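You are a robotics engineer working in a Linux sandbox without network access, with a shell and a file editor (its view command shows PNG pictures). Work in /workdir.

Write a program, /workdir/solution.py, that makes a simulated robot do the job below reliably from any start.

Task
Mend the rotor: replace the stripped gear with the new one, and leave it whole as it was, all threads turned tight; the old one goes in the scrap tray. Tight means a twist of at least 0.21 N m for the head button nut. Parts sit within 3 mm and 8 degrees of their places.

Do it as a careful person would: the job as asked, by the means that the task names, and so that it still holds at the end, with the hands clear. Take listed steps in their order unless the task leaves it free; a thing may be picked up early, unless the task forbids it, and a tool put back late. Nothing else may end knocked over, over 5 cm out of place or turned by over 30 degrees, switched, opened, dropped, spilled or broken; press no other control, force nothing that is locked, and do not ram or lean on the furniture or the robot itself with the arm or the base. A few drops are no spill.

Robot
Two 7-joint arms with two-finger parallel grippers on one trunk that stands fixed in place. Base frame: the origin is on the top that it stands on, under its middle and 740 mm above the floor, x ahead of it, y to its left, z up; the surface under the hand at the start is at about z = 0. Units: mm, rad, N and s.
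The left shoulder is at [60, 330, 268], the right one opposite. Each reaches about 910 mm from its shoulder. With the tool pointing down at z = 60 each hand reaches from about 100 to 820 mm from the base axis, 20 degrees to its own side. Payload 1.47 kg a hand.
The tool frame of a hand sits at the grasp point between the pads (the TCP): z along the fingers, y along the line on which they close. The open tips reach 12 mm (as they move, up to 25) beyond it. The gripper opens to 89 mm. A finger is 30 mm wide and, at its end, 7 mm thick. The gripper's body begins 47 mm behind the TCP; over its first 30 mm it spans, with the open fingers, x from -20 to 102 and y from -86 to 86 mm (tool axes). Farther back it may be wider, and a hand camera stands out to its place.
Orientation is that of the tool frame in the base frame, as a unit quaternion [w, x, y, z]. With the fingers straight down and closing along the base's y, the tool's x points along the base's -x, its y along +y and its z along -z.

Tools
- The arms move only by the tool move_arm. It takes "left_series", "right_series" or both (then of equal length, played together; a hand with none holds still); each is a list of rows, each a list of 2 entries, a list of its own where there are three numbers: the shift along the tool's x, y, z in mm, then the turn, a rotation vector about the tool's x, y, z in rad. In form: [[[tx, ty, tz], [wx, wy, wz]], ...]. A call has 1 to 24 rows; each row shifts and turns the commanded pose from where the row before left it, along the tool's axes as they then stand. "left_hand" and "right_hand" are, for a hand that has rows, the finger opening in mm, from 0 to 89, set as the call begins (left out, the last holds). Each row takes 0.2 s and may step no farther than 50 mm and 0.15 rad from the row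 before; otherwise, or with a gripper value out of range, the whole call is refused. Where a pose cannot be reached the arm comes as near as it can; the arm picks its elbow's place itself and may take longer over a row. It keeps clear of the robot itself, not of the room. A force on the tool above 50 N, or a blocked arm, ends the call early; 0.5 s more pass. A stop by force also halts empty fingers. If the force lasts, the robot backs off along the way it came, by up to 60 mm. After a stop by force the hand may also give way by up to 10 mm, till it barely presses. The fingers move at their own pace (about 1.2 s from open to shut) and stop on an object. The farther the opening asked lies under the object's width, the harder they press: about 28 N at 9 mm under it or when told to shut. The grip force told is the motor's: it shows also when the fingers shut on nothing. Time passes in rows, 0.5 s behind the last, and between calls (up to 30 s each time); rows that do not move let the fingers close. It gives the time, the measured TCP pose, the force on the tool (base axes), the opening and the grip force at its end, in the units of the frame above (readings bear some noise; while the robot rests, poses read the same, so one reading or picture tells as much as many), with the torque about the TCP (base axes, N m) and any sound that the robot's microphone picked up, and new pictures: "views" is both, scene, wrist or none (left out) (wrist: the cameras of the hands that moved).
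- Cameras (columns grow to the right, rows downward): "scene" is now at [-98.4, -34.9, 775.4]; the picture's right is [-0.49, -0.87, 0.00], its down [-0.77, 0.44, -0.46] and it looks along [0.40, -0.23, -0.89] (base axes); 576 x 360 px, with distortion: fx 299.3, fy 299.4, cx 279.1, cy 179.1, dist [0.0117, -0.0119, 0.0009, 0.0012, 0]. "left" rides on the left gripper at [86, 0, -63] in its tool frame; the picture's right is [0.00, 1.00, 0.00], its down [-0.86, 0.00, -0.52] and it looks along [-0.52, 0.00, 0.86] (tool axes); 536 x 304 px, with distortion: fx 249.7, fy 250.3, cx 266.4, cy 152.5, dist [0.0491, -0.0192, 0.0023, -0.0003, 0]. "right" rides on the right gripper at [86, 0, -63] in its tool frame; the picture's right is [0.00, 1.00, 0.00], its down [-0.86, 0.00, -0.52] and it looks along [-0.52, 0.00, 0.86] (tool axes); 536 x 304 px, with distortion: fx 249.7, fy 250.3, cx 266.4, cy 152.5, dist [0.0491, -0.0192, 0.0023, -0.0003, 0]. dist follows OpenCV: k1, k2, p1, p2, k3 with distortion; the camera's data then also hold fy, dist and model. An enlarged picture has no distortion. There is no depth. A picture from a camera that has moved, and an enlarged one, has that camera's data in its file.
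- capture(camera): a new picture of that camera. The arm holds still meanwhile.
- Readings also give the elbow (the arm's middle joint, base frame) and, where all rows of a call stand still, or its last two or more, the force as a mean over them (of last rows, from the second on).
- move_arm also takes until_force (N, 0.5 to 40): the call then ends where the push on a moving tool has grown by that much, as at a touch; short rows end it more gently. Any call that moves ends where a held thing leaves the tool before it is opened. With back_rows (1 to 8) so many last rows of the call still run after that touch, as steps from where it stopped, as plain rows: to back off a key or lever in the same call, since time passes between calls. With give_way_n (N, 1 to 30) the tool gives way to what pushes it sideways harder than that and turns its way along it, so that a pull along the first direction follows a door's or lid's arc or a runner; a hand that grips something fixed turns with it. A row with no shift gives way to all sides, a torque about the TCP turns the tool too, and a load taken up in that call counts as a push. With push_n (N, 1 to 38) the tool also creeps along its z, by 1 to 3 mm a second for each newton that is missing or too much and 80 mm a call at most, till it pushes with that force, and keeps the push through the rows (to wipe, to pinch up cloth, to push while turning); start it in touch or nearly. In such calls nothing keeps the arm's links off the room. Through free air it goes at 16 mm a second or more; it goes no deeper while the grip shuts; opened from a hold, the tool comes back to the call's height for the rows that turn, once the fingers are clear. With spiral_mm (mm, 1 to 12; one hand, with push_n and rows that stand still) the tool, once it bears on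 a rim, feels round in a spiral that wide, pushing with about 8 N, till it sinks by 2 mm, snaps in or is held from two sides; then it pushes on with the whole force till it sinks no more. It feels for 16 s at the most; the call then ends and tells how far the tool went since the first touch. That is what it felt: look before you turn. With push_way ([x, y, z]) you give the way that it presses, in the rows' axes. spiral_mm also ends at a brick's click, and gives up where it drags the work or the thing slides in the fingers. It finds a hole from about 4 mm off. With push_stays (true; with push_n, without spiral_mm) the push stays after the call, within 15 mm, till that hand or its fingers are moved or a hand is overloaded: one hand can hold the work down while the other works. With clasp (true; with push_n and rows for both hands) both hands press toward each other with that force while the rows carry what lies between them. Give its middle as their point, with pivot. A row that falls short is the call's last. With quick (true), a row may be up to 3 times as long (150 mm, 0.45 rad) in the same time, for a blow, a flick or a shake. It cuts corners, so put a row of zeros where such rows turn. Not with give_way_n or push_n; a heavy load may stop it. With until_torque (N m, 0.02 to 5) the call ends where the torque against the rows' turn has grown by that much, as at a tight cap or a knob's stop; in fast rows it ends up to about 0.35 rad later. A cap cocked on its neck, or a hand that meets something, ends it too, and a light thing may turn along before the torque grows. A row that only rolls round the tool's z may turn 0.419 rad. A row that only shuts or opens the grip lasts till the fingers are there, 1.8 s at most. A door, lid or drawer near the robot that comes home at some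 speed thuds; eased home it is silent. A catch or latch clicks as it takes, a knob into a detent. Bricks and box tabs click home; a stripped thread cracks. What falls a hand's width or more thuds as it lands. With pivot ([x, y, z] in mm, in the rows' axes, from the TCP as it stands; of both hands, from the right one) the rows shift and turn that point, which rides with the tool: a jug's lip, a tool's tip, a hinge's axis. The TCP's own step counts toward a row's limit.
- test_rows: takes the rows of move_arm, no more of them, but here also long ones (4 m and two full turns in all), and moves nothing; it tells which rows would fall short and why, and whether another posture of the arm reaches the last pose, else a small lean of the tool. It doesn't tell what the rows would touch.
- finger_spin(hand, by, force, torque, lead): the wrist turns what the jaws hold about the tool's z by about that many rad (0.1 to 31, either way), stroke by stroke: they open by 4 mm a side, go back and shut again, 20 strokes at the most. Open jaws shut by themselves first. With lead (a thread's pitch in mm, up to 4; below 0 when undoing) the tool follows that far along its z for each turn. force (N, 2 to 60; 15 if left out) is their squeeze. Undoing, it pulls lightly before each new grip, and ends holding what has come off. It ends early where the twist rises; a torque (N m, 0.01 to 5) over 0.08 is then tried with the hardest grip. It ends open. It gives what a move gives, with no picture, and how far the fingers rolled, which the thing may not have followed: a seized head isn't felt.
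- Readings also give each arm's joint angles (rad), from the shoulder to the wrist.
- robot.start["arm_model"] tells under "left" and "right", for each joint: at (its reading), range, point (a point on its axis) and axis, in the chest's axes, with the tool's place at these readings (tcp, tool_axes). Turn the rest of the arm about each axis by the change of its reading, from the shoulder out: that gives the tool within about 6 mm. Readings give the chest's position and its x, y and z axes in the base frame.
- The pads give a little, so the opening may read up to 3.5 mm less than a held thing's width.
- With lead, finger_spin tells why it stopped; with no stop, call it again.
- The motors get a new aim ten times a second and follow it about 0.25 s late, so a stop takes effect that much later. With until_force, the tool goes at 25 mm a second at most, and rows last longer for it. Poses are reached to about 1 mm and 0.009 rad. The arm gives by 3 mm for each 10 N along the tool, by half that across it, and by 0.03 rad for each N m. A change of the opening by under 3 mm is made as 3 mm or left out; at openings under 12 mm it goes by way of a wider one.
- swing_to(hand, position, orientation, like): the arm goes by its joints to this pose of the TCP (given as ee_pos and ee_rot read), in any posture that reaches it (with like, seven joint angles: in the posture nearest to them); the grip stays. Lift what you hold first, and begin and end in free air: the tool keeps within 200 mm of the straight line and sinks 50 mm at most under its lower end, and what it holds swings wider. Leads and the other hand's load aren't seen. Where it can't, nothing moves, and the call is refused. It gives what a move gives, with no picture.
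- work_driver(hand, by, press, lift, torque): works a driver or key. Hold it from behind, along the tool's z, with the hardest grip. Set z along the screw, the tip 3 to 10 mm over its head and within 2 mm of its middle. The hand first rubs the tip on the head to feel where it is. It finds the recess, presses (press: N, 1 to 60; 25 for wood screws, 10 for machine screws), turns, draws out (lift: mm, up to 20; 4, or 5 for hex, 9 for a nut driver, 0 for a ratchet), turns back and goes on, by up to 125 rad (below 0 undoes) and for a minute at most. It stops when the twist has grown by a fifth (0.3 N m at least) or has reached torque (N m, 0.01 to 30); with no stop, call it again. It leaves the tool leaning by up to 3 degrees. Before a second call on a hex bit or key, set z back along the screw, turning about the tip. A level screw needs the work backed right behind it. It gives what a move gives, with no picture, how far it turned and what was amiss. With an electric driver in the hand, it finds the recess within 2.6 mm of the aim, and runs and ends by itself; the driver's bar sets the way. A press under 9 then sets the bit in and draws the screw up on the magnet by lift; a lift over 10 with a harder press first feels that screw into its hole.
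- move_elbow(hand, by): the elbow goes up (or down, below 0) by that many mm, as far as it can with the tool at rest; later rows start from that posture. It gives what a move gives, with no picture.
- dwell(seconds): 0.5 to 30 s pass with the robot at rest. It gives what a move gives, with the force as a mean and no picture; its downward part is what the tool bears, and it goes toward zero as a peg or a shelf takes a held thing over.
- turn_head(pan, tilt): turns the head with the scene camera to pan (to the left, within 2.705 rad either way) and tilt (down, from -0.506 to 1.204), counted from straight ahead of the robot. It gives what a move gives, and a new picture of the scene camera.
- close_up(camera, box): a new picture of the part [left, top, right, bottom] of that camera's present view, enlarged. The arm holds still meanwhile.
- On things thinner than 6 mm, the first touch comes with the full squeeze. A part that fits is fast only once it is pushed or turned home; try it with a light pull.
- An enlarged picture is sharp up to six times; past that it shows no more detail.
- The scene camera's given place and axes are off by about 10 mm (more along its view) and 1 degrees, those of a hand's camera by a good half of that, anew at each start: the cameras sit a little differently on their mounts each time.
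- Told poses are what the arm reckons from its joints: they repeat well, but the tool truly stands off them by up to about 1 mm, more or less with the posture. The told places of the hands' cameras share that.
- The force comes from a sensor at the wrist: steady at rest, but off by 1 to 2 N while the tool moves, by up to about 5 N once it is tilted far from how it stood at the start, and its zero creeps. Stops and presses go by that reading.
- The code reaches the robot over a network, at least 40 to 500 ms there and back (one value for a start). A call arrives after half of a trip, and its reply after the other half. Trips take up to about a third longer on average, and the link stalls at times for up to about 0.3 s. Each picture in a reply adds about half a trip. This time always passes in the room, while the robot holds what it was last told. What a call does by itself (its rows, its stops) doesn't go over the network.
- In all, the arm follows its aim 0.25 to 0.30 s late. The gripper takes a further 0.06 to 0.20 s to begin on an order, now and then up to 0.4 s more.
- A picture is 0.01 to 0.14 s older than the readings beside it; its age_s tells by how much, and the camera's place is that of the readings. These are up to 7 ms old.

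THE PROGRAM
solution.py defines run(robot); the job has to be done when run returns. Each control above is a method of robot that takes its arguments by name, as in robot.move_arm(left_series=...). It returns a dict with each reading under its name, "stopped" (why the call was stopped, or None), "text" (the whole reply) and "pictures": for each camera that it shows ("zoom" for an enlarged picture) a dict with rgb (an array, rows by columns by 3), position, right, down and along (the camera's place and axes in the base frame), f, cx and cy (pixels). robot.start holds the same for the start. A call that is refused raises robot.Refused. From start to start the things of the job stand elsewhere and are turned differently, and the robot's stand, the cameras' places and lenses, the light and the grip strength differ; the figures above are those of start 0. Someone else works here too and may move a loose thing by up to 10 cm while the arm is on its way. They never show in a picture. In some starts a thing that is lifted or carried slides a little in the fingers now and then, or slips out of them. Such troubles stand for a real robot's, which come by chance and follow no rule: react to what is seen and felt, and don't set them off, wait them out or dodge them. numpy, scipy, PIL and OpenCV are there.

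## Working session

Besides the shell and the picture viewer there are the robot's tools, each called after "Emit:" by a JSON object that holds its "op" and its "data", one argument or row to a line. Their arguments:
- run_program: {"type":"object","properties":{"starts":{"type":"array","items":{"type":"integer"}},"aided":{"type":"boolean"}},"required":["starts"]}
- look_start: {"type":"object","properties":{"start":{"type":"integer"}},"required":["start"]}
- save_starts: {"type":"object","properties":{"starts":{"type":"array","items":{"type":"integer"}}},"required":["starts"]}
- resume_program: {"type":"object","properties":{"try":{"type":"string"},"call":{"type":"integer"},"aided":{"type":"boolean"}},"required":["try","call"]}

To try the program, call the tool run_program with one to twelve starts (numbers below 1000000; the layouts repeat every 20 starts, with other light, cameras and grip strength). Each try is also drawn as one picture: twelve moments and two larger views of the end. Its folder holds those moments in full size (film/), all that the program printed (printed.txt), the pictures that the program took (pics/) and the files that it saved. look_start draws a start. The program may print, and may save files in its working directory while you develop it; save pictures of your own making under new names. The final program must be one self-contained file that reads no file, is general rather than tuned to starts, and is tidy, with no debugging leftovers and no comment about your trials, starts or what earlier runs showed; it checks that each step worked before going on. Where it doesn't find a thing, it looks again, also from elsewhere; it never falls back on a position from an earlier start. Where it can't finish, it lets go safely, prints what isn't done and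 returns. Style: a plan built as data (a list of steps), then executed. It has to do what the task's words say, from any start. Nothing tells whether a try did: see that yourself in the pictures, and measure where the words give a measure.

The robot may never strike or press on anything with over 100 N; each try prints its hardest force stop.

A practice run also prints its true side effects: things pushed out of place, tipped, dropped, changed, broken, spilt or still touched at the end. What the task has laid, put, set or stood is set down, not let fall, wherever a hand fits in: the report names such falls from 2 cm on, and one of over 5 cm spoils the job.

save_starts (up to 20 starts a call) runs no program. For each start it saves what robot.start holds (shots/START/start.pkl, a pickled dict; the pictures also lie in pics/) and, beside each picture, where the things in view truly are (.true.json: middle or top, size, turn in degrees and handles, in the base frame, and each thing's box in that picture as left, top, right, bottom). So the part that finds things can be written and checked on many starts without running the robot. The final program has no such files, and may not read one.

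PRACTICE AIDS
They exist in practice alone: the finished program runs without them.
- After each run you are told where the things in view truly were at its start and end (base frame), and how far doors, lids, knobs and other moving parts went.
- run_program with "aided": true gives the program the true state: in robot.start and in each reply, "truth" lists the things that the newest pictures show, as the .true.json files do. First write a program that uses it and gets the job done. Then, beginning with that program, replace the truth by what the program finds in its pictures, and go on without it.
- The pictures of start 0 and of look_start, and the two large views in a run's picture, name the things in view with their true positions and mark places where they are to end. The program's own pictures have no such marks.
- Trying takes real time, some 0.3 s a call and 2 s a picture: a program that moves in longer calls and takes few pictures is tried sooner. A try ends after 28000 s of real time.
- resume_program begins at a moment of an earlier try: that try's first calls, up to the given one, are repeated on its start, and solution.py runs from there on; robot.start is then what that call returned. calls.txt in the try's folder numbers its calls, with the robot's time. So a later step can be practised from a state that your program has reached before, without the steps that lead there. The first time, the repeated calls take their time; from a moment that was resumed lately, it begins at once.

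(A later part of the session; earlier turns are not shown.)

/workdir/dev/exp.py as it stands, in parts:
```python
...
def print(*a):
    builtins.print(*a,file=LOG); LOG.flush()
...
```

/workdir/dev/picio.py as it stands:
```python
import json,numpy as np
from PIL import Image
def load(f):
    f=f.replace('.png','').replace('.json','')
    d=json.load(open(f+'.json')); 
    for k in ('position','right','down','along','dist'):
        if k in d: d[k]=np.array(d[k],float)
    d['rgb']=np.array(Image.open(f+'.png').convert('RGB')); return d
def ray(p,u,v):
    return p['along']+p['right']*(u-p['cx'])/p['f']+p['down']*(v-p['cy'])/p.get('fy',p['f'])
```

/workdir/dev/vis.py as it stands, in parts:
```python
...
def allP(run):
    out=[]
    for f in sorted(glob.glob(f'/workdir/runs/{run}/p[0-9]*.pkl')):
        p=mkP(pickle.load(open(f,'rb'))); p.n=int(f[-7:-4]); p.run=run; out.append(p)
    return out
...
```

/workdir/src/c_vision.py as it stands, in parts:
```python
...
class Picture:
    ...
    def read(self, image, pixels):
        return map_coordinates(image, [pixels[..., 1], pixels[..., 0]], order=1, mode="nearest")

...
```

```bash
cd /workdir; cat src/f1_bench.py src/f2_hands.py
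```

```text
# ---------------------------------------------------------------- what is where

LOOKOUTS = [(215, -130), (300, 120), (300, -420), (400, -130)]
STACK = ["old gear", "collar", "bridge", "swashplate", "driver", "hub", "nut"]


class Bench:
    """Where the things are, and the looks that find this out."""

    def __init__(self, robot):
        self.arm = Arm(robot, "right")
        self.eye = Eye(self.arm)
        self.stand = self.board = self.clutter = None
        self.stack = {name: frame(SEATS[name] * UP) for name in STACK}  # poses in the stand's frame
        self.loose = {}
        self.held = self.hold = None  # the part in the fingers and its pose in the tool frame

    def seat(self, name):
        return raised(self.stand, SEATS[name])

    def carried(self):
        return self.arm.pose @ self.hold

    def rotor(self):
        return SHAPES["stand"] + [solid.moved(pose) for solid, pose in placed(self.stack)]

    def things(self, *without):
        things = {"stand": self.stand, **{name: self.stand @ pose for name, pose in self.stack.items()}, **self.loose}
        return {name: pose for name, pose in things.items() if name not in without}

    def in_view(self, *without):
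        """All that may hide something else from the camera."""
        return placed({**self.things(*without), **({self.held: self.carried()} if self.held else {})})

    def overviews(self):
        """Pairs of pictures of the table, from one lookout after another."""
        for x, y in LOOKOUTS:
            self.arm.travel(self.eye.viewpoint(np.array([x, y, BOARD_TOP]), np.pi, 480, 1.4))
            yield [self.eye.take([(x + dx, y + side * dy, BOARD_TOP) for dx in (-130, 230) for dy in (-80, 420)])
                   for side in (-1, 1)]

    def look_at(self, point, turn, span, elevation):
        self.arm.travel(self.eye.viewpoint(point, self.arm.easy_heading(point) + turn, span, elevation))

    def rotor_views(self, stand, angles):
        """A picture of the whole rotor for each pair of a turn round it and an elevation."""
        pictures = []
        for turn, elevation in angles:
            self.look_at(stand[:3, 3] + 90 * UP, turn, 265, elevation)
            pictures.append(self.eye.take_shape(self.rotor() + SHAPES["stand"], stand, 8))
        return pictures

    def find_rotor(self, calibrate=False):
        """Find the stand's pose, and give the overview in which it was found."""
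        marker = next(name for name in ("hub", "bridge", "stand") if name in [*self.stack, "stand"])
        lift, solids, fine = SEATS.get(marker, 0), self.rotor(), (2, 2, 0.7, 0, 0, 0.03)
        for overview in self.overviews():
            if calibrate:
                self.eye.lens.balance(np.hstack([picture.rgb for picture in overview]))
            places = likely_places(SHAPES[marker], PERIODS[marker], [BOARD_TOP + lift], overview, [])
            places = [(score, turned(raised(pose, -lift), turn)) for score, pose in places for turn in (0, np.pi)]
            rough = best_of(solids, places, overview, [])
            if rough is None:
                continue
            rough = at_height(rough, BOARD_TOP)
            views = self.rotor_views(rough, ((-1.5, 1.03), (-0.5, 0.7), (0.2, 1.3), (1.5, 1.03)))
            rough, _ = fit(solids, rough, views, (10, 10, 0.7, 0, 0, 0.2), reach=14, calibrate=calibrate)
            fits = [fit(solids, turned(at_height(rough, BOARD_TOP), turn), views, fine, reach=3) for turn in (0, np.pi)]
            pose, agree = max(fits, key=lambda found: found[1])
            if agree > 0.45:
                pose, _ = fit(solids, at_height(pose, BOARD_TOP), views + overview, fine, reach=3, calibrate=calibrate)
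                self.stand = pose
                return overview
        raise Trouble("the rotor is nowhere to be seen")

    def rotor_in_place(self):
        """Check from where the hand is that the rotor has not been moved."""
        solids = self.rotor()
        picture = self.eye.take_shape(solids, self.stand, 8)
        pose, agree = fit(solids, self.stand, [picture], (3, 3, 0.5, 0, 0, 0.03), self.in_view("stand", *self.stack))
        return agree > 0.35 and distance(pose, self.stand) < 3

    def spot(self, name, pictures, levels=(BOARD_TOP,), near=None):
        """A thing's rough pose in the pictures, turned as like the remembered one as it can be; or None."""
        places = likely_places(SHAPES[name], PERIODS[name], levels, pictures, self.in_view(name), near)
        pose = best_of(SHAPES[name], places, pictures, self.in_view(name, "tray") if near else [])
        if pose is None or name not in self.loose:
            return pose
        return turned_like(pose, self.loose[name], PERIODS[name])

    def search_for(self, name):
        for pictures in self.overviews():
            pose = self.spot(name, pictures)
            if pose is not None:
                self.loose[name] = pose
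                return
        raise Trouble(f"the {name} is nowhere to be seen")

    def look_round(self):
        """Note which loose things have been moved."""
        unseen = set(self.loose)
        for pictures in self.overviews():
            for name in sorted(unseen):
                pose = self.spot(name, pictures)
                if pose is not None:
                    unseen.remove(name)
                    if distance(pose, self.loose[name]) > 8:
                        self.loose[name] = pose
            if not unseen:
                return

    def floor_under(self, pose):
        """The height of what a thing at this place would stand on."""
        if "tray" in self.loose and np.abs(carry(inverse(self.loose["tray"]), pose[:3, 3]))[:2].max() < 66:
            return self.loose["tray"][2, 3] + TRAY_FLOOR
        return BOARD_TOP * (board_margin(self.board)[cells(pose[:3, 3])] > 0)

    def settled(self, name, pose, pictures):
        """The exact pose of a thing that may lie flat or lean; None if it does not fit."""
        solids, others, turn = SHAPES[name], self.in_view(name, "tray"), 0.1 * (PERIODS[name] > 0)
        for _ in range(2):
            pose, agree = fit(solids, pose, pictures, (4, 4, 5, 0.15, 0.15, turn), others, reach=8)
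        floor = BOARD_TOP if name == "tray" else self.floor_under(pose)
        flat = upright(*pose[:2, 3], floor, yaw_of(pose))
        flat, flat_agree = fit(solids, flat, pictures, (2, 2, 0.7, 0, 0, turn), others, reach=4)
        if flat_agree > agree - 0.2:
            pose, agree = at_height(flat, floor), flat_agree
        if agree < 0.42:
            return None
        return pin_turned(pose, pictures) if name == "swashplate" else pose

    def locate(self, name):
        """Bring a loose thing's pose up to date, looking at it from two sides."""
        for turns in ((-0.9, 0.9), (-0.9, 0.9), (-1.6, 0.1), (-0.1, 1.6)):
            known, pictures = self.loose[name], []
            for turn in turns:
                self.look_at(known[:3, 3], turn, 325, 1.22)
                pictures.append(self.eye.take_shape(SHAPES[name], known, 30))
            pose = self.spot(name, pictures, np.arange(1, 50, 8), (known[:3, 3], 70))
            if pose is None:
                self.search_for(name)
                continue
            exact = self.settled(name, pose, pictures) if distance(pose, known) < 25 else None
            self.loose[name] = pose if exact is None else exact
            if exact is not None:
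                return
        raise Trouble(f"the {name} cannot be made out")

    def still_there(self, name):
        picture = self.eye.take_shape(SHAPES[name], self.loose[name], 8)
        pose, agree = fit(SHAPES[name], self.loose[name], [picture], (3, 3, 1, 0, 0, 0.05), self.in_view(name, "tray"))
        return agree > 0.3 and distance(pose, self.loose[name]) < 5

    def find_on_mast(self, name):
        """Look for a part on the mast and note how it sits; true if it is there."""
        self.stack.pop(name, None)
        pictures = self.rotor_views(self.stand, ((-1.0, 1.1), (1.0, 1.1)))
        levels = self.stand[2, 3] + np.arange(SEATS[name], MAST_TOP + 6, 4)
        solids, others = SHAPES[name], self.in_view(name)
        places = likely_places(solids, PERIODS[name], levels, pictures, others, (self.stand[:3, 3], 6))
        guesses = [turned_like(pose, self.stand, PERIODS[name]) for _, pose in places] + [self.seat(name)]
        guesses = [upright(*self.stand[:2, 3], guess[2, 3], yaw_of(guess)) for guess in guesses]
        slack = (0.7, 0.7, 3, 0, 0, 0.1 * (PERIODS[name] > 0))
        pose, agree = max((fit(solids, guess, pictures, slack, others) for guess in guesses), key=lambda found: found[1])
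        if agree < 0.24:
            return False
        rise = pose[2, 3] - self.seat(name)[2, 3]
        pose = at_height(pose, self.seat(name)[2, 3] + rise * (rise > (0 if name == "nut" else 3)))
        if name == "swashplate":
            pose = next(found for found in (pin_turned(pose, pictures, 0.6), pose) if found is not None)
        self.loose.pop(name, None)
        self.stack[name] = upright(0, 0, pose[2, 3] - self.stand[2, 3], yaw_between(self.stand, pose))
        return True

    def on_its_seat(self, name, pose):
        period = 2 * np.pi if name == "swashplate" else PERIODS[name]
        return abs(pose[2, 3] - self.seat(name)[2, 3]) < 4 and abs(yaw_between(pose, self.stand, period)) < 0.12

    def sits_right(self, name):
        """Check from where the hand is that a part is on its seat."""
        pictures = [self.eye.take_shape(SHAPES[name], self.seat(name), 10)]
        slack = (0.4, 0.4, 3, 0, 0, 0.1 * (PERIODS[name] > 0))
        pose, agree = fit(SHAPES[name], self.seat(name), pictures, slack, self.in_view(name))
        if name == "swashplate":
            pose = pin_turned(pose, pictures, 0.6)
        return pose is not None and agree > 0.3 and self.on_its_seat(name, pose)


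# ---------------------------------------------------------------- handling

class Grasp:
    """A way to hold a part: its width there and the tool's pose in the part's frame.

    tips is the height of the finger tips over the part's foot. A grasp that does not serve for
    mounting is only for getting the part out of a tight spot.
    """

    def __init__(self, width, tips, heading=0.0, dip=0.0, along=0.0, mounts=True):
        self.width, self.mounts = width, mounts
        tool = frame((along, 0, tips)) @ pointing_down(heading, dip) @ frame((-9 * bool(dip), 0, -tip_reach(width)))
        self.tools = [tool, upright(0, 0, 0, np.pi) @ tool]


# The first grasp of each part is the usual one. Low parts are taken aslant, so that the mast passes
# beside the gripper's body.
ASLANT = {"heading": -np.pi / 2, "dip": np.radians(32)}
GRASPS = {
    "nut": [Grasp(32, 4.5)],
    "hub": [Grasp(24, 3), Grasp(24, 3, along=10), Grasp(24, 3, along=-10), Grasp(24, 13.5),
            Grasp(18, 3, along=35, mounts=False), Grasp(18, 3, along=-35, mounts=False)],
    "driver": [Grasp(31, 2.5), *[Grasp(24, 2.5, heading, mounts=False) for heading in np.radians((25, 45, 65))]],
    "swashplate": [Grasp(44, 6.5, -np.pi / 2),
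                   *[Grasp(15.4, 18.7, heading, mounts=False) for heading in np.radians(np.arange(0, 180, 30))]],
    "bridge": [Grasp(30, 1.8, along=-35), Grasp(30, 1.8, along=-50),
               *[Grasp(30, 1.8, along=along, mounts=False) for along in (28, 45)]],
    "collar": [Grasp(21, 4.8, **ASLANT), Grasp(21, 3, mounts=False)],
    "old gear": [Grasp(27.3, 13, **ASLANT), Grasp(27.3, 11, mounts=False)],
    "new gear": [Grasp(27.3, 13, **ASLANT), Grasp(27.3, 11, mounts=False)],
}
WIDE, NARROW = 14.0, 8.0  # how much the open fingers have to spare
CARRYING = 28.0  # the length of a row with a part in the fingers
LOW = 52.0  # the height at which a carried part clears all the loose ones
ROUND = ("nut", "collar", "old gear", "new gear")


class Handler(Bench):
    """Takes parts up and puts them down."""

    def __init__(self, robot):
        super().__init__(robot)
        self.grasp = None
        self.failed = []

    def room(self, *without, more=()):
        return Room(placed(self.things(*without)) + list(more), self.board, self.clutter)

    def usual_tool(self, name):
        """The tool's pose in a part's frame, from the side that is easier on the wrist at the mast."""
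        return min(GRASPS[name][0].tools, key=lambda tool: abs(self.arm.wrist(self.seat(name) @ tool)))

    def serves(self, name, grasp, tool):
        return grasp.mounts and self.arm.strain(self.seat(name) @ tool) < 1

    def ranked_grasps(self, name):
        """Ways to take a loose part, best first: its pose turned within its symmetry, grasp, tool pose, opening."""
        room = self.room(name, *["tray"] * (name == "old gear"))
        turns = np.arange(0, 6.2, PERIODS[name] or np.pi / 12) if name in ROUND else [0]
        floor = min(carry(self.loose[name], solid.points)[:, 2].min() for solid in SHAPES[name])
        options = []
        for (rank, grasp), turn in product(enumerate(GRASPS[name]), turns):
            pose = turned(self.loose[name], turn)
            for tool, spare in product(grasp.tools, (WIDE, NARROW)):
                hand = carry(pose @ tool, hand_points(grasp.width + spare))
                lift = max(floor + 1 - hand[:, 2].min(), 0)
                goal = raised(pose @ tool, lift)
                cost = (0.3 * rank + 0.6 * (spare == NARROW) + 0.5 * lift + 2 * (not self.serves(name, grasp, tool))
                        + 0.1 * self.arm.strain(goal) + 0.3 * abs(self.arm.wrist(goal))
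                        + 0.5 * abs(self.arm.wrist(self.seat(name) @ tool))
                        + 4 * sum(alike(goal, other) for other in self.failed))
                if lift < 6:
                    merit = min(room.around(hand + lift * UP), 7) - cost
                    options.append((merit, pose, grasp, goal, grasp.width + spare))
        return [option[1:] for option in sorted(options, key=lambda option: -option[0])]

    def best_grasp(self, name):
        for pose, grasp, goal, opening in self.ranked_grasps(name)[:16]:
            if self.arm.manages(self.arm.above(self.arm.aim), self.arm.above(goal), raised(goal, 45), goal):
                return pose, grasp, goal, opening
        raise Trouble(f"the {name} is out of reach")

    def free_spot(self, name):
        """A pose on the board where the held part and the hand have room, now and when it is fetched."""
        more = []
        if "new gear" in self.loose:
            more = [(block("plain", (62, 108), (-24, 24), (-95, -47)), self.ranked_grasps("new gear")[0][2])]
        room, margin, tool = self.room(more=more), board_margin(self.board), inverse(self.hold)
        hand = np.concatenate([carry(pose, hand_points(grasp.width + WIDE)) for pose, grasp in
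                               ((tool, self.grasp), (self.usual_tool(name), GRASPS[name][0]))])
        hand[:, 2] = hand[:, 2].clip(2)
        spots = GRID[::3, ::3][margin[::3, ::3] > 20]
        spots = np.c_[spots, np.full(len(spots), BOARD_TOP)]
        spots = spots[room.around(spots[:, None] + 2 * UP) > 14]
        foot, options = foot_points(name), []
        for heading in np.pi + np.radians(np.arange(-45, 136, 15)):
            way = upright(0, 0, 0, heading - heading_of(tool))
            feet = spots[:, None] + carry(way, foot)
            space = np.min([room.around(feet), margin[cells(feet)].min(1) + 6,
                            room.around(spots[:, None] + carry(way, hand))], axis=0)
            stretch = np.linalg.norm((spots + carry(way @ tool, (0, 0, -250)))[:, :2] - self.arm.shoulder, axis=1)
            merit = np.minimum(space, 18) + 0.01 * spots @ (1, 0.6, 0) - 0.06 * (stretch - 590).clip(0)
            for index in np.argsort(-merit)[:60]:
                pose = frame(spots[index]) @ way
                wrist = abs(self.arm.wrist(pose @ tool))
                crowded = np.linalg.norm(spots[index, :2] - self.arm.shoulder * (1, -1)) < ELBOW_ROOM
                if space[index] > 5 and wrist < 1.4 and not crowded and self.arm.strain(raised(pose @ tool, 55)) < 1:
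                    options.append((merit[index] - 0.2 * wrist, pose))
        if not options:
            raise Trouble(f"there is no room for the {name}")
        return max(options, key=lambda option: option[0])[1]

    def check_grip(self):
        if not self.arm.squeezing:
            raise Trouble(f"the {self.held} has slipped from the fingers")

    def check_hold(self):
        """See whether the part has slid or turned in the fingers, and allow for it; false if it is not made out."""
        self.check_grip()
        name, believed = self.held, self.carried()
        picture = self.eye.take_shape(SHAPES[name], believed, 8)
        pose, agree = fit(SHAPES[name], believed, [picture], (1, 1, 5, 0, 0, 0.1 * (name == "new gear")), reach=8)
        if name == "swashplate" and self.grasp.mounts:
            pose = pin_turned(pose, [picture], 0.6)
        if pose is None or agree < 0.4:
            return False
        slide, turn = pose[2, 3] - believed[2, 3], yaw_between(believed, pose)
        self.hold = self.hold @ upright(0, 0, slide * (slide < -2), turn * (abs(turn) > 0.02))
        return True

    def carry_to(self, goal):
        """Carry the held part to a tool pose as low as it can pass, so that it would not fall far."""
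        room, lifts = self.room(), np.arange(0, 160, 8)
        points = np.concatenate([carry(self.hold, foot_points(self.held)), hand_points(self.arm.gap)])
        path = self.arm.line(self.arm.aim, at_height(goal, self.arm.aim[2, 3]), 20)
        path = [raised(tool, LOW - carry(tool, points)[:, 2].min()) for tool in path]
        tight = [room.around(carry(tool, points) + (lifts[:, None, None] - 8) * UP) < 20 for tool in path]
        heights = maximum_filter1d([(lifts[blocked] + 8).max(initial=0) for blocked in tight], 3)
        heights = np.minimum(np.maximum.accumulate(heights), np.maximum.accumulate(heights[::-1])[::-1])
        path = [raised(tool, height) for tool, height in zip(path, heights)]
        self.arm.move(goal, CARRYING, [path[0], *map(self.arm.within_reach, path[1:-1]), path[-1]])

    def close_on(self, name, grasp, fixed=False):
        (self.arm.grip_fixed if fixed else self.arm.grip)(grasp.width - 11)
        if not self.arm.squeezing or abs(self.arm.gap - grasp.width + 0.5) > 3:
            raise Trouble(f"the fingers did not find the {name}")
        self.grasp = grasp

    def let_go(self):
        self.arm.grip(self.grasp.width + WIDE - 2)
        self.held = None

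    def reach_down(self, name, goal):
        if self.arm.feel(goal, 5):
            if distance(self.arm.pose, goal) > 2.5:
                raise Trouble(f"the fingers met something beside the {name}")
            self.arm.go(raised(self.arm.aim, 1.5))

    def over_mast(self, name, tool, gap=None):
        """Go above a part's seat, with the rotor seen to be in its place."""
        if self.held:
            self.carry_to(at_height(self.seat(name) @ tool, CRUISE))
        else:
            self.arm.travel(at_height(self.seat(name) @ tool, CRUISE), gap)
        if not self.rotor_in_place():
            self.find_rotor()
            self.arm.travel(at_height(self.seat(name) @ tool, CRUISE), gap)

    def take_off(self, name):
        grasp, tool = GRASPS[name][0], self.usual_tool(name)
        self.over_mast(name, at_height(self.stack[name], 0) @ tool, gap=grasp.width + WIDE)
        self.reach_down(name, self.stand @ self.stack[name] @ tool)
        self.close_on(name, grasp, fixed=True)
        self.held, self.hold = name, inverse(self.arm.pose) @ self.stand @ self.stack.pop(name)
        self.draw_off()

    def draw_off(self):
        """Lift the held part off the mast, easing it where it binds."""
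        clear = self.arm.pose[2, 3] + self.stand[2, 3] + MAST_TOP + 10 - self.carried()[2, 3]
        for _ in range(8):
            bound = self.arm.pose[2, 3] < clear - 2 and self.arm.feel(at_height(self.arm.aim, clear), 9)
            if not bound:
                return
            self.arm.play([STILL] * 4, give_way_n=1)
            self.check_grip()
        raise Trouble(f"the {self.held} binds on the mast")

    def pick_up(self, name):
        self.locate(name)
        pose, grasp, goal, opening = self.best_grasp(name)
        self.failed.append(goal)
        across = goal[:3, 1]
        self.arm.travel(frame(45 * (UP - across[2] * across)) @ goal, opening)
        if not self.still_there(name):
            raise Trouble(f"the {name} is no longer where it was")
        self.reach_down(name, goal)
        if not self.still_there(name):
            raise Trouble(f"the {name} is no longer where it was")
        self.close_on(name, grasp)
        self.failed.clear()
        off = inverse(self.arm.pose) @ goal
        self.held, self.hold = name, frame(off[:3, 3] * (1, 0, 1), turn_of(off) * (0, 1, 0)) @ inverse(goal) @ pose
        del self.loose[name]
        self.arm.move(raised(self.arm.aim, 20), step=10)

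    def get_hold(self, name):
        if name in self.stack:
            self.take_off(name)
        elif name in self.loose:
            self.pick_up(name)

    def set_down(self, pose):
        """Lower the held part until it stands at the pose, and let go of it."""
        name = self.held
        self.carry_to(raised(pose @ inverse(self.hold), LOW - BOARD_TOP))
        doubt = 5 if self.check_hold() else 25
        goal = pose @ inverse(self.hold)
        touched = self.arm.feel(raised(goal, -5 - doubt), 2.5)
        self.check_grip()
        if not touched or self.arm.pose[2, 3] > goal[2, 3] + doubt:
            raise Trouble(f"the {name} did not come to stand where it should")
        self.loose[name] = upright(*self.carried()[:2, 3], pose[2, 3], yaw_of(self.carried()))
        self.let_go()
        self.arm.move(raised(self.arm.aim, 40), step=20)
        if not self.still_there(name):
            self.locate(name)

    def take_for_mounting(self, name):
        """Take a part in a grasp that serves at the mast, putting it down in between where need be."""
        for _ in range(4):
            if self.held:
                self.set_down(self.free_spot(name))
            self.get_hold(name)
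            if self.serves(name, self.grasp, inverse(self.hold)):
                return
        raise Trouble(f"there is no good grasp on the {name}")

    def above_seat(self):
        return self.carried()[2, 3] - self.seat(self.held)[2, 3]

    def slide_on(self, name, rest=0.0):
        """Thread the held part onto the mast until it bears, rest above its seat."""
        self.over_mast(name, inverse(self.hold))
        self.check_hold()
        self.arm.move(raised(self.seat(name), MAST_TOP + 10 - SEATS[name]) @ inverse(self.hold))
        wiggle = {"bridge": 0.02, "swashplate": 0.045, "hub": 0.045}.get(name, 0.0)
        for turn in (0, 0, 1, -1, 2, -2):
            if self.above_seat() < MAST_TOP - SEATS[name] + 5:
                line = turned(self.seat(name), turn * wiggle) @ inverse(self.hold)
                self.arm.feel(at_height(line, self.arm.pose[2, 3] + 4), 8)
            if self.sink(name, rest):
                return
        raise Trouble(f"the {name} does not go down to its seat")

    def sink(self, name, rest):
        """Lower the held part on the mast, feeling round wherever it catches; true if it got all the way."""
        for _ in range(6):
            before = self.above_seat()
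            touched = self.arm.feel(raised(self.arm.aim, -before - 5), 4)
            self.check_grip()
            if not touched:
                raise Trouble(f"the {name} missed the mast")
            if self.above_seat() > rest + 2.2:
                at_tip = SEATS[name] + self.above_seat() > MAST_TOP - 16
                self.arm.press([STILL] * 4, 4, spiral_mm=4 if at_tip else 2)
                self.check_grip()
            if self.above_seat() < rest + 2.2 or self.above_seat() > before - 1:
                break
        return self.above_seat() < rest + (4 if name == "nut" else 7)
```

```bash
cd /workdir; cat src/f3_job.py; cat dev/hooks.py; cat dev/vis.py dev/off.py dev/lg.sh dev/ed.py
```

```text
# ---------------------------------------------------------------- the job

PITCH = 0.8
STROKE = 4.0
LEAD = PITCH * STROKE / (2 * np.pi)
THREAD = 5.0  # how far above its seat the nut rests before it is turned
TIGHT = 0.21
TIGHTEN_TO = 0.30
TRIES = 6


class Job(Handler):
    """The steps. Each can be begun again from wherever its part has got to."""

    def __init__(self, robot):
        super().__init__(robot)
        self.idle = Arm(robot, "left")

    def get_ready(self):
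        idle, aside = self.idle, np.array([250.0, 540.0, 420.0])
        idle.move(at_height(idle.aim, max(idle.aim[2, 3], 400)))
        idle.move(frame(aside) @ pointing_down(idle.easy_heading(aside) + idle.wrist(idle.aim)))
        self.arm.move(at_height(self.arm.aim, max(self.arm.aim[2, 3], 400)))
        self.arm.unwind(self.eye.viewpoint(np.array([*LOOKOUTS[0], BOARD_TOP]), np.pi, 480, 1.4))

    def survey(self):
        pictures = self.find_rotor(calibrate=True)
        for name in ("tray", "new gear"):
            pose = self.spot(name, pictures)
            if pose is None:
                self.search_for(name)
            else:
                self.loose[name] = pose
        board = SHAPES["board"]
        self.board = best_of(board, likely_places(board, np.pi, [0], pictures, []), pictures, self.in_view())
        if self.board is None:
            raise Trouble("the board is nowhere to be seen")
        self.clutter = clutter_in(pictures, self.board, self.things())

    def nut_tool(self, rise, wrist):
        """The tool's pose on the nut, rise above its seat, with the wrist turned so far."""
        place = self.seat("nut")[:3, 3] + rise * UP
        return upright(*place, self.arm.easy_heading(place) + wrist) @ GRASPS["nut"][0].tools[0]

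    def grip_nut(self, rise, wrist):
        """Take a fresh grip on the nut, coming down to it first if the hand is elsewhere."""
        grasp = GRASPS["nut"][0]
        if distance(self.arm.pose, self.nut_tool(rise, wrist)) > 12:
            self.over_mast("nut", inverse(self.seat("nut")) @ self.nut_tool(0, wrist), gap=grasp.width + WIDE)
            self.reach_down("nut", self.nut_tool(rise, wrist))
        else:
            self.arm.grip(grasp.width + 10)
            self.arm.roll(self.arm.wrist(self.arm.pose) - wrist)
            self.arm.move(self.nut_tool(rise, wrist))
        self.close_on("nut", grasp, fixed=True)

    def nut_lifts(self):
        return not self.arm.feel(raised(self.arm.aim, 6), 4)

    def nut_rise(self):
        return min(self.stack["nut"][2, 3] - SEATS["nut"], THREAD)

    def unscrew(self, name):
        if name not in self.stack:
            return
        for stroke in range(20):
            rise = min(self.nut_rise() + stroke * LEAD, THREAD)
            self.grip_nut(rise, -STROKE / 2)
            self.arm.roll(-STROKE, -LEAD)
            if rise > 3 and self.nut_lifts() and self.arm.squeezing:
                self.held, self.hold = name, inverse(self.grasp.tools[0])
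                del self.stack[name]
                return
        raise Trouble("the nut does not come off")

    def set_aside(self, name):
        self.get_hold(name)
        self.set_down(self.free_spot(name))

    def scrap(self, name):
        if not self.held:
            self.locate("tray")
        self.get_hold(name)
        room, tool = self.room("tray"), inverse(self.hold)
        hand = carry(tool, hand_points(self.grasp.width + WIDE))
        places = [turned(raised(self.loose["tray"], TRAY_FLOOR), turn) for turn in np.arange(24) * np.pi / 12]
        places = [pose for pose in places if self.arm.strain(pose @ tool) < 1]
        if not places:
            raise Trouble("the tray is out of reach")
        self.set_down(max(places, key=lambda pose: min(room.around(carry(pose, hand)), 20) - abs(self.arm.wrist(pose @ tool))))
        if not self.scrapped(name):
            raise Trouble(f"the {name} is not in the tray")

    def scrapped(self, name):
        self.locate("tray")
        self.locate(name)
        return distance(self.loose[name], self.loose["tray"]) < 25 and lean_of(self.loose[name]) < 0.1

    def mount(self, name):
        self.take_for_mounting(name)
        self.slide_on(name)
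        if name == "new gear" and self.check_hold() and abs(yaw_between(self.carried(), self.stand)) > 0.04:
            self.arm.feel(raised(self.seat(name), self.above_seat() + 2) @ inverse(self.hold), 8)
            self.sink(name, 0)
        self.let_go()
        self.stack[name] = frame(SEATS[name] * UP)
        self.arm.move(raised(self.arm.aim, 20), step=10)
        self.arm.rise()
        if not self.sits_right(name):
            if not self.find_on_mast(name) or not self.on_its_seat(name, self.stand @ self.stack[name]):
                raise Trouble(f"the {name} does not sit right")

    def start_thread(self, name):
        """Set the nut on the mast and turn it until it holds."""
        if name in self.stack:
            self.unscrew(name)
        self.take_for_mounting(name)
        self.hold = turned(self.hold, self.arm.wrist(self.seat(name) @ inverse(self.hold)) - STROKE / 2)
        self.slide_on(name, rest=THREAD)
        for _ in range(3):
            self.arm.press([(0, 0, 0, 0, 0, STROKE / 10)] * 10, 3, until_torque=0.15)
            self.check_grip()
            if not self.nut_lifts():
                self.check_grip()
                self.held, self.stack[name] = None, frame((SEATS[name] + THREAD - LEAD) * UP)
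                return
            self.arm.roll(self.arm.wrist(self.arm.pose) - STROKE / 2)
            self.sink(name, THREAD)
        raise Trouble("the nut does not catch its thread")

    def screw_down(self, name):
        if name not in self.stack:
            self.start_thread(name)
        for stroke in range(16):
            self.grip_nut(max(self.nut_rise() - stroke * LEAD, 0), STROKE / 2)
            if not self.arm.roll(STROKE, LEAD, until_torque=0.12):
                break
        self.let_go()
        self.arm.rise()
        if not self.find_on_mast(name):
            raise Trouble("the nut is not on the mast")
        if self.nut_rise() > 2:
            self.start_thread(name)
            raise Trouble("the nut did not run down its thread")

    def tighten(self, name):
        for wrist in (1.0, 1.25, 0.9):
            self.grip_nut(0, wrist)
            twists, most = [], 0.0
            while len(twists) < 40 and most < TIGHTEN_TO:
                self.arm.play([(0, 0, 0, 0, 0, 0.035), STILL, STILL])
                twists.append(self.arm.twist)
                most = max(most, np.sum(twists[-4:]) / 4)
            if most > TIGHT + 0.04:
                self.let_go()
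                self.arm.rise()
                print(f"The nut is tight at {most:.2f} N m.")
                return
        raise Trouble("the nut does not get tight")

    def inspect(self):
        views = self.rotor_views(self.stand, ((-0.5, 0.75), (0.7, 0.75)))
        if fit(self.rotor(), self.stand, views, (3, 3, 0.5, 0, 0, 0.03))[1] < 0.4:
            raise Trouble("the rotor does not look whole")
        if not self.scrapped("old gear"):
            self.scrap("old gear")

    def withdraw(self):
        self.arm.rise()
        self.arm.move(self.arm.within_reach(at_height(self.arm.aim, 330)), gap=89)

    def recover(self, name=None):
        """After trouble: get the hand clear, then find out afresh where things are."""
        self.arm.play([STILL] * 4)
        if self.held and not self.arm.squeezing:
            self.loose[self.held], self.held = self.carried(), None
        if self.held and distance(self.carried(), at_height(self.stand, self.carried()[2, 3])) < 20:
            self.draw_off()
        elif self.arm.squeezing and not self.held:
            self.arm.grip(self.arm.gap + NARROW)
        self.arm.rise(step=20)
        if self.board is None:
            return
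        if name and not self.held and not self.find_on_mast(name):
            self.search_for(name)
        self.look_round()

    def attempt(self, action, *parts):
        """Do a step, beginning it again after trouble; true if it got done."""
        for tries in range(TRIES):
            try:
                if tries:
                    self.recover(*parts)
                getattr(self, action)(*parts)
                return True
            except (Trouble, self.arm.robot.Refused) as trouble:
                print(f"{' '.join([action, *parts])}: {trouble}")
        return False

    def give_up(self):
        """Put down what is in the fingers and take the hand away."""
        try:
            if self.held:
                self.recover()
            if self.held:
                self.set_aside(self.held)
        except (Trouble, self.arm.robot.Refused):
            self.arm.feel(at_height(self.arm.aim, 20), 3)
        if self.arm.squeezing:
            self.arm.grip(self.arm.gap + NARROW)
        self.held = None
        self.attempt("withdraw")


PLAN = [
    ("get_ready",),
    ("survey",),
    ("unscrew", "nut"),
    ("set_aside", "nut"),
    ("set_aside", "hub"),
    ("set_aside", "driver"),
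    ("set_aside", "swashplate"),
    ("set_aside", "bridge"),
    ("set_aside", "collar"),
    ("scrap", "old gear"),
    ("mount", "new gear"),
    ("mount", "collar"),
    ("mount", "bridge"),
    ("mount", "swashplate"),
    ("mount", "driver"),
    ("mount", "hub"),
    ("start_thread", "nut"),
    ("screw_down", "nut"),
    ("tighten", "nut"),
    ("inspect",),
    ("withdraw",),
]


def run(robot):
    job = Job(robot)
    for number, step in enumerate(PLAN):
        if not job.attempt(*step):
            job.give_up()
            print("Not done: " + "; ".join(" ".join(step) for step in PLAN[number:-1]) + ".")
            return
    print("The rotor is mended.")


# ======================================================== DEV HOOKS (logging only)
import pickle as _pk, time as _tm, traceback as _tb
np.set_printoptions(suppress=True, linewidth=250)
_N = {'head button nut':'nut','rotor hub':'hub','swash driver':'driver','swashplate':'swashplate','bearing bridge':'bridge','shaft collar':'collar','stripped gear':'old gear','new gear':'new gear','scrap tray':'tray','mast stand':'stand'}
_OFF = {'bridge':12.5,'swashplate':12}
class _S: truth={}; fresh=set(); n=0; t=0; depth=0; pics=0; job=None; raw={}; label=[]; cpu=_tm.process_time()
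_f = open('log.txt','w',buffering=1)
def _log(*a): print(' '*_S.depth+' '.join(str(x) for x in a), file=_f)
def _show(T): return np.r_[T[:3,3],np.degrees(yaw_of(T)),np.degrees(lean_of(T))].round(1)
def _truth(rep):
    ts=rep.get('truth')
    if ts is None: return
    ts=ts['things'] if isinstance(ts,dict) else ts
    _S.fresh=set(); ch=[]
    for t in ts:
        if t['name'] in _N:
            n=_N[t['name']]; T=upright(*t['centre'][:2],t['foot_top_z'][0],np.radians(t['yaw']))@frame((0,-_OFF.get(n,0),0))
            old=_S.raw.get(n); _S.fresh.add(n)
            if old is None or np.abs(np.subtract(old['centre'],t['centre'])).max()>1.5 or abs(old['tilt']-t['tilt'])>1.5 or (n!='nut' and abs(old['yaw']-t['yaw'])>1.5):
                ch.append(f"{n} {_show(T)[:4]} tilt {t['tilt']}"); _S.raw[n]=t
            _S.truth[n]=T
    if ch: _log('      ~', '; '.join(ch))
class _Proxy:
    def __init__(s,r): s.r=r; s.start=r.start; s.Refused=r.Refused; _truth(r.start)
    def __getattr__(s,name):
        def call(**kw):
            cpu=_tm.process_time()-_S.cpu
            try: rep=getattr(s.r,name)(**kw)
            except s.r.Refused as e: _log('REFUSED',name,e); raise
            _S.n+=1; _S.t=rep.get('time',_S.t)
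            opts={k:(round(v,2) if isinstance(v,float) else v) for k,v in kw.items() if 'series' not in k and k not in('push_way','box','position','orientation','like')}
            if 'right_ee_pos' in rep and name!='close_up':
                h='left' if 'left_series' in kw else 'right'
                rows=np.array(kw.get(h+'_series',[[[0]*3]*2]))
                _log(f"#{_S.n} t{_S.t} {name[:5]}{'L' if h=='left' else ''} n{len(rows)} d{rows[:,0].sum(0).round(1)} w{rows[:,1].sum(0).round(2)} {opts or ''} p{rep[h+'_ee_pos']} F{rep[h+'_contact_force']} Mz{rep[h+'_moment'][2]} gap{rep[h+'_finger_gap']}/{rep[h+'_grasp_force']} q7 {rep[h+'_joint angles'][6]}", ('cpu%.1f'%cpu if cpu>1 else ''), 'STOP '+str(rep['stopped']) if rep['stopped'] else '')
                known=('time','right joints allow','left joints allow','left_','right_','chest','head pan','truth','stopped')
                extra=[l for l in rep['text'].split('\n') if l and not l.startswith(known)]
                if extra: _log('      !',' | '.join(extra)[:400])
            else: _log(f"#{_S.n} t{_S.t} {name}", ('cpu%.1f'%cpu if cpu>1 else ''))
            _truth(rep); j=_S.job
            if j is not None and j.held and j.held in _S.fresh and 'right_ee_pos' in rep and name!='close_up':
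                w,x,y,z=rep['right_ee_rot']; T=frame(rep['right_ee_pos'],Rotation.from_quat([x,y,z,w]).as_rotvec()); E=T@j.hold; G=_S.truth[j.held]
                d=T[:3,:3].T@(G[:3,3]-E[:3,3]); tl=_S.raw[j.held]['tilt']-np.degrees(lean_of(E)); dy=np.degrees(wrap(yaw_of(G)-yaw_of(E),2*np.pi if j.held=='swashplate' else PERIODS[j.held] or 1e-6))
                if np.abs(d).max()>2.4 or abs(tl)>2.4 or abs(dy)>2.4: _log('      DRIFT',j.held,d.round(1),'tilt %.0f yaw %.0f'%(tl,dy))
            _S.cpu=_tm.process_time()
            return rep
        return call
def _err(n,T):
    if n not in _S.truth: return ''
    G=_S.truth[n]; return f"err {(T[:3,3]-G[:3,3]).round(1)} {np.degrees(wrap(yaw_of(T)-yaw_of(G),2*np.pi if n=='swashplate' else PERIODS[n] or 1e-6)):.1f}{'' if n in _S.fresh else ' (stale)'}"
def _fmt(x):
    if isinstance(x,np.ndarray): return _show(x) if x.shape==(4,4) else x.round(2) if x.size<8 else 'arr'
    if isinstance(x,(list,tuple)): return '('+','.join(str(_fmt(y)) for y in x[:4])+')'
    if isinstance(x,Grasp): return f'G{x.width}{"" if x.mounts else "x"}'
    if isinstance(x,float): return round(x,2)
    if isinstance(x,(str,int,bool,np.bool_)) or x is None: return x
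    return type(x).__name__
def _wrap(cls,name):
    f=getattr(cls,name)
    def g(s,*a,**k):
        _S.job=s; _log('>',name,*[_fmt(x) for x in a if not isinstance(x,list)]); _S.depth+=1; _S.label.append(name)
        try: r=f(s,*a,**k)
        except Exception as e:
            _log('RAISED',repr(e)); raise
        finally: _S.depth-=1; _S.label.pop()
        n=a[0] if a and isinstance(a[0],str) else None; more=''
        if name=='find_rotor': more=f"{_show(s.stand)} {_err('stand',s.stand)} mount {s.eye.lens.mount.round(3)}"
        elif n in s.loose and name in('locate','search_for','still_there'): more=f"{_show(s.loose[n])} {_err(n,s.loose[n])}"
        elif name=='find_on_mast' and r: more=f"{_show(s.stack[n])} {_err(n,s.stand@s.stack[n])}"
        elif s.held: more=f"held {s.held} {_show(s.arm.pose@s.hold)} {_err(s.held,s.arm.pose@s.hold)}"
        if r is not None or more: _log('<',name,'' if r is None else _fmt(r),more)
        return r
    setattr(cls,name,g)
for _c in (Bench,Handler,Job):
  for _n,_v in list(vars(_c).items()):
    if callable(_v) and not _n.startswith('_') and _n not in('seat','rotor','things','in_view','room','usual_tool','overviews','above_seat','look_at','rotor_views','nut_tool','grip_nut','nut_rise','carried','attempt','check_grip','close_on','on_its_seat','serves','ranked_grasps','floor_under'): _wrap(_c,_n)
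_take=Eye.take
def _t(s,points):
    p=_take(s,points); _S.pics+=1; j=_S.job; cpu=_tm.process_time()
    _log(f"   pic {_S.pics}")
    _pk.dump(dict(rgb=np.uint8(np.clip(p.rgb+.5,0,255)),focal=p.focal,centre=p.centre,told=p.told,tool=p.tool,gap=p.gap,mount=s.lens.mount,gains=s.lens.gains,truth=dict(_S.truth),raw=dict(_S.raw),fresh=_S.fresh,label=list(_S.label),call=_S.n,
        state={k:getattr(j,k) for k in('stand','board','stack','loose','held','hold')}),open('p%03d.pkl'%_S.pics,'wb'))
    return p
Eye.take=_t
_fit=fit
def fit(solids,guess,pictures,*a,**k):
    pose,agree=_fit(solids,guess,pictures,*a,**k); d=inverse(guess)@pose
    _log(f"   fit {len(solids)}s/{len(pictures)}p agree {agree:.2f} d{d[:3,3].round(1)} w{np.degrees(turn_of(d)).round(1)} -> {_show(pose)}")
    return pose,agree
_run=run
def run(robot):
    try: _run(_Proxy(robot))
    except Exception:
        _log(_tb.format_exc()); print(_tb.format_exc()[-600:])
    _log('END t',_S.t); print('t',_S.t,'calls',_S.n,'pics',_S.pics)
import sys,glob,pickle,json
sys.path.insert(0,'/workdir/dev')
DIMS={}
def D(k,v): return DIMS.setdefault(k,v)
import os
if os.path.exists('/workdir/dev/dims.json'): DIMS.update(json.load(open('/workdir/dev/dims.json')))
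PIXOFF=0.0
for _f in sorted(glob.glob('/workdir/src/[a-d]_*.py')): exec(compile(open(_f).read(),_f,'exec'))
from PIL import Image
from picio import load
NAMES={'head button nut':'nut','rotor hub':'hub','swash driver':'driver','swashplate':'swashplate','bearing bridge':'bridge','shaft collar':'collar','stripped gear':'old gear','new gear':'new gear','scrap tray':'tray','mast stand':'stand'}
OFFY={'bridge':12.5,'swashplate':12}
def true_things(ts):
    ts=ts['things'] if isinstance(ts,dict) else ts; out={}
    for t in ts:
        if t['name'] in NAMES:
            n=NAMES[t['name']]; out[n]=upright(*t['centre'][:2],t['foot_top_z'][0],np.radians(t['yaw']))@frame((0,-OFFY.get(n,0),0))
    return out
def tool_of(d):
    cam=frame(d['position']); cam[:3,:3]=Rotation.from_matrix(np.array([d['right'],d['down'],d['along']]).T).as_matrix()
    m=frame((86,0,-63)); m[:3,:3]=Rotation.from_matrix(np.array([[0,1,0],[-.856,0,-.517],[-.517,0,.856]]).T).as_matrix()
    return cam@inverse(m)
def pic_png(f,lens,gap=89):
    d=load(f)
    if 'dist' in d:
        K=np.array([[d['f'],0,d['cx']],[0,d['fy'],d['cy']],[0,0,1]]); K2=K.copy(); K2[1,1]=d['f']; d['rgb']=cv2.undistort(d['rgb'],K,d['dist'],None,K2)
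    return Picture(d,tool_of(d),gap,lens)
def pic_pkl(f,lens):
    d=pickle.load(open(f,'rb')); p=Picture(d,tool_of(d),d['rep'].get('right_finger_gap',{'nut':(46,32),'hub':(40,24),'driver':(46,31),'swashp':(56,44),'bridge':(46,30),'collar':(36,21),'stripped':(42,28),'new':(42,26)}.get(f.split('/s_')[1].split('_')[0],(89,89) if 'cal' in f else (42,42))['held' in f]),lens); p.truth=true_things(d['rep']['truth']); return p
def draw(p,solids,pose,others=(),k=2,crop=True,full=False):
    im=cv2.resize(np.clip(p.rgb,0,255).astype(np.uint8),None,fx=k,fy=k,interpolation=cv2.INTER_CUBIC)
    if full:
        for s,T in [(s,pose) for s in solids]+p.hand():
            h=cv2.convexHull(((p.project(carry(T,s.points))+.5)*k-.5).clip(-9000,9000).round().astype(np.int32)); cv2.polylines(im,[h],True,(255,0,255),1)
    pts,n,c=outline(p,solids,pose,list(others)); px=p.project(carry(pose,pts))
    if len(px):
      m=find_borders(p,px,n,c,4)
      for q,mm in zip(px,m): cv2.circle(im,tuple(((q+.5)*k-.5).round().astype(int).tolist()),1,(0,255,0) if abs(mm)<1.5 else (255,255,0) if mm==mm else (255,0,255),-1)
      if crop:
        a=p.project(carry(pose,np.concatenate([s.points for s in solids]))); lo=np.maximum(a.min(0)-12,0)*k; hi=(a.max(0)+12)*k; im=im[int(lo[1]):int(hi[1]),int(lo[0]):int(hi[0])]
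    return im
def sheet(ims,f='/tmp/m.png',W=1500):
    x=y=h=0; P=[]
    for im in ims:
        if x+im.shape[1]>W: x=0;y+=h;h=0
        P.append((x,y,im)); x+=im.shape[1]+2; h=max(h,im.shape[0]+2)
    M=Image.new('RGB',(W,y+h))
    for x,y,im in P: M.paste(Image.fromarray(im),(x,y))
    M.save(f)
def rotor_solids():
    return SHAPES['stand']+[s.moved(upright(0,0,SEATS[n])) for n in SEATS if n!='new gear' for s in SHAPES[n]]
def show(T): return np.r_[T[:3,3],np.degrees(yaw_of(T)),np.degrees(lean_of(T))].round(1)
np.set_printoptions(suppress=True,linewidth=200)
def P(run,n):
    d=pickle.load(open(f'/workdir/runs/{run}/p{n:03d}.pkl','rb')); return mkP(d)
def mkP(d):
    lens=Lens(); lens.mount=d['mount']; lens.gains=d['gains']
    p=Picture.__new__(Picture); p.lens=lens; p.tool=d['tool']; p.gap=d['gap']; p.rgb=d['rgb'].astype(np.float32); p.focal=d['focal']; p.centre=d['centre']; p.size=np.array(p.rgb.shape[1::-1]); p.told=d['told']; p.shades={}
    p.truth=d['truth']; p.label=d['label']; p.state=d['state']; p.call=d['call']; p.raw=d['raw']; p.fresh=d['fresh']
    return p
def allP(run):
    out=[]
    for f in sorted(glob.glob(f'/workdir/runs/{run}/p[0-9]*.pkl')):
        p=mkP(pickle.load(open(f,'rb'))); p.n=int(f[-7:-4]); p.run=run; out.append(p)
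    return out
def tag(im,t):
    im=np.ascontiguousarray(np.clip(im,0,255).astype(np.uint8)); cv2.putText(im,str(t),(3,12),0,0.42,(255,255,0),1); return im
exec(open('/workdir/dev/vis.py').read())
for _f in sorted(glob.glob('/workdir/src/[e-f]*_*.py')): exec(compile(open(_f).read(),_f,'exec'))
import types,copy
def bench(pics):
    p=pics[-1]; b=Job.__new__(Job); b.__dict__.update(copy.deepcopy(p.state)); b.failed=[]; b.clutter=np.zeros(GRID.shape[:2],bool)
    a=Arm.__new__(Arm); a.side='right'; a.shoulder=np.array([60.,-330]); a.pose=a.aim=p.tool; a.gap=p.gap; a.squeezing=True; b.arm=a
    for q in pics: q.lens=p.lens
    b.eye=types.SimpleNamespace(take_shape=lambda *a:p,lens=p.lens); b.rotor_views=lambda *a:pics
    return b
def groups(prefixes,label,n):
    for run in sorted(os.listdir('/workdir/runs')):
        if not run.startswith(prefixes): continue
        g=[]
        for f in sorted(glob.glob(f'/workdir/runs/{run}/p[0-9]*.pkl')):
            d=pickle.load(open(f,'rb'))
            if d['label'][-1:]!=[label]: g=[]; continue
            p=mkP(d); p.run=run; p.n=int(f[-7:-4]); g.append(p)
            if len(g)==n: yield g; g=[]
def nearest(p,names):
    return min(names,key=lambda n:np.linalg.norm(p.project(p.state['loose'][n][:3,3]+8*UP)-p.size/2))
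#!/bin/bash
# lg.sh run from-regex nlines : compact log
awk -v p="$2" '$0~p{f=1} f' runs/$1/log.txt | grep -v '^ *pic' | grep -v '! right joints allow' | sed 's/^ *//; s/  */ /g; s/\[ /[/g; s/ \]/]/g; s/-0\. /0 /g; s/\. / /g; s/\.\]/]/g; s/move_ //; s/w\[-\?0 -\?0 -\?0\] //' | cut -c1-${4:-200} | head -${3:-60}
def sub(f,a,b):
    f='/workdir/'+f; s=open(f).read(); assert s.count(a)==1,(f,a,s.count(a)); open(f,'w').write(s.replace(a,b))
def between(f,a,b,new):
    f='/workdir/'+f; s=open(f).read(); assert s.count(a)==1,(f,a,s.count(a)); i=s.index(a); j=s.index(b,i+1) if b else len(s); open(f,'w').write(s[:i]+new+s[j:])
```

```bash
cd /workdir; grep -n "hub.*tilt" runs/021_start17/log.txt | cut -c1-200 | head -40; ls runs/021_start17 | grep -v pkl; python3 - <<'E'
exec(open('/workdir/dev/vis.py').read())
for p in allP('021_start17'):
    if 'hub' in p.fresh and abs(p.raw['hub']['tilt'])>100: print(p.n,p.label,p.call,p.raw['hub']['centre'])
E
```

```text
1:      ~ stand [ 247. -186.    9. -108.] tilt 0; new gear [ 173.   76.    9. -121.] tilt 0; bridge [ 247.  -185.3   79.  -107. ] tilt 0; swashplate [ 247.5 -185.5   93.  -107. ] tilt 0; driver [ 247.
171:          ~ hub [ 247. -186.  176. -107.] tilt 0
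180:         ~ hub [384.  62.  52. -90.] tilt 0
188:        ~ hub [384.  61.   9. -90.] tilt 0
1044:          ~ hub [384.  61.  28. -89.] tilt 0
1052:          ~ hub [324.  50.   9. -94.] tilt 180
1053:          DRIFT hub [ 35.8 -34.9  41.6] tilt 180 yaw -1
1060:       DRIFT hub [ 35.9 -34.7  41.6] tilt 180 yaw -1
1146:          ~ hub [324.  49.  29. -94.] tilt 180
1147:          DRIFT hub [-0.7 -0.2 -0.2] tilt 180 yaw -1
1155:          ~ hub [ 247. -186.  211. -107.] tilt 180
1156:          DRIFT hub [-0.2 -0.3 -0.4] tilt 180 yaw 0
1170:        ~ hub [ 248. -186.  175. -107.] tilt 180
1171:        DRIFT hub [-0.4  0.2 -0.1] tilt 180 yaw 0
1174:         ~ hub [ 248. -186.  134. -107.] tilt 180
1175:         DRIFT hub [-0.3  0.5  0.5] tilt 180 yaw 0
1180:        DRIFT hub [-0.3  0.5 -0.6] tilt 180 yaw 0
calls.txt
film
film.png
log.txt
pics
printed.txt
solution.py
84 ['recover', 'find_on_mast'] 335 [324.0, 50.0, 19.0]
85 ['recover', 'find_on_mast'] 337 [324.0, 50.0, 19.0]
86 ['recover', 'search_for'] 339 [324.0, 50.0, 19.0]
87 ['recover', 'search_for'] 340 [324.0, 50.0, 19.0]
88 ['recover', 'look_round'] 342 [324.0, 50.0, 19.0]
89 ['recover', 'look_round'] 343 [324.0, 50.0, 19.0]
90 ['mount', 'take_for_mounting', 'get_hold', 'pick_up', 'locate'] 345 [324.0, 50.0, 19.0]
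91 ['mount', 'take_for_mounting', 'get_hold', 'pick_up', 'locate'] 347 [324.0, 50.0, 19.0]
92 ['mount', 'take_for_mounting', 'get_hold', 'pick_up', 'still_there'] 352 [324.0, 50.0, 19.0]
93 ['mount', 'take_for_mounting', 'get_hold', 'pick_up', 'still_there'] 354 [324.0, 50.0, 19.0]
94 ['mount', 'slide_on', 'over_mast', 'rotor_in_place'] 358 [247.0, -186.0, 221.0]
95 ['mount', 'slide_on', 'check_hold'] 359 [247.0, -186.0, 221.0]
96 ['mount', 'sits_right'] 365 [248.0, -186.0, 145.0]
97 ['start_thread', 'take_for_mounting', 'get_hold', 'pick_up', 'locate'] 367 [248.0, -186.0, 145.0]
98 ['start_thread', 'take_for_mounting', 'get_hold', 'pick_up', 'locate'] 369 [248.0, -186.0, 145.0]
99 ['start_thread', 'take_for_mounting', 'get_hold', 'pick_up', 'still_there'] 373 [248.0, -186.0, 145.0]
100 ['start_thread', 'take_for_mounting', 'get_hold', 'pick_up', 'still_there'] 375 [248.0, -186.0, 145.0]
101 ['start_thread', 'slide_on', 'over_mast', 'rotor_in_place'] 381 [248.0, -186.0, 145.0]
102 ['start_thread', 'slide_on', 'check_hold'] 382 [248.0, -186.0, 145.0]
103 ['screw_down', 'find_on_mast'] 437 [248.0, -186.0, 145.0]
104 ['screw_down', 'find_on_mast'] 439 [248.0, -186.0, 145.0]
105 ['tighten', 'over_mast', 'rotor_in_place'] 441 [248.0, -186.0, 145.0]
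106 ['inspect'] 457 [248.0, -186.0, 145.0]
107 ['inspect'] 459 [248.0, -186.0, 145.0]
108 ['inspect', 'scrapped', 'locate'] 461 [248.0, -186.0, 145.0]
109 ['inspect', 'scrapped', 'locate'] 463 [248.0, -186.0, 145.0]
110 ['inspect', 'scrapped', 'locate'] 465 [248.0, -186.0, 145.0]
111 ['inspect', 'scrapped', 'locate'] 468 [248.0, -186.0, 145.0]
```

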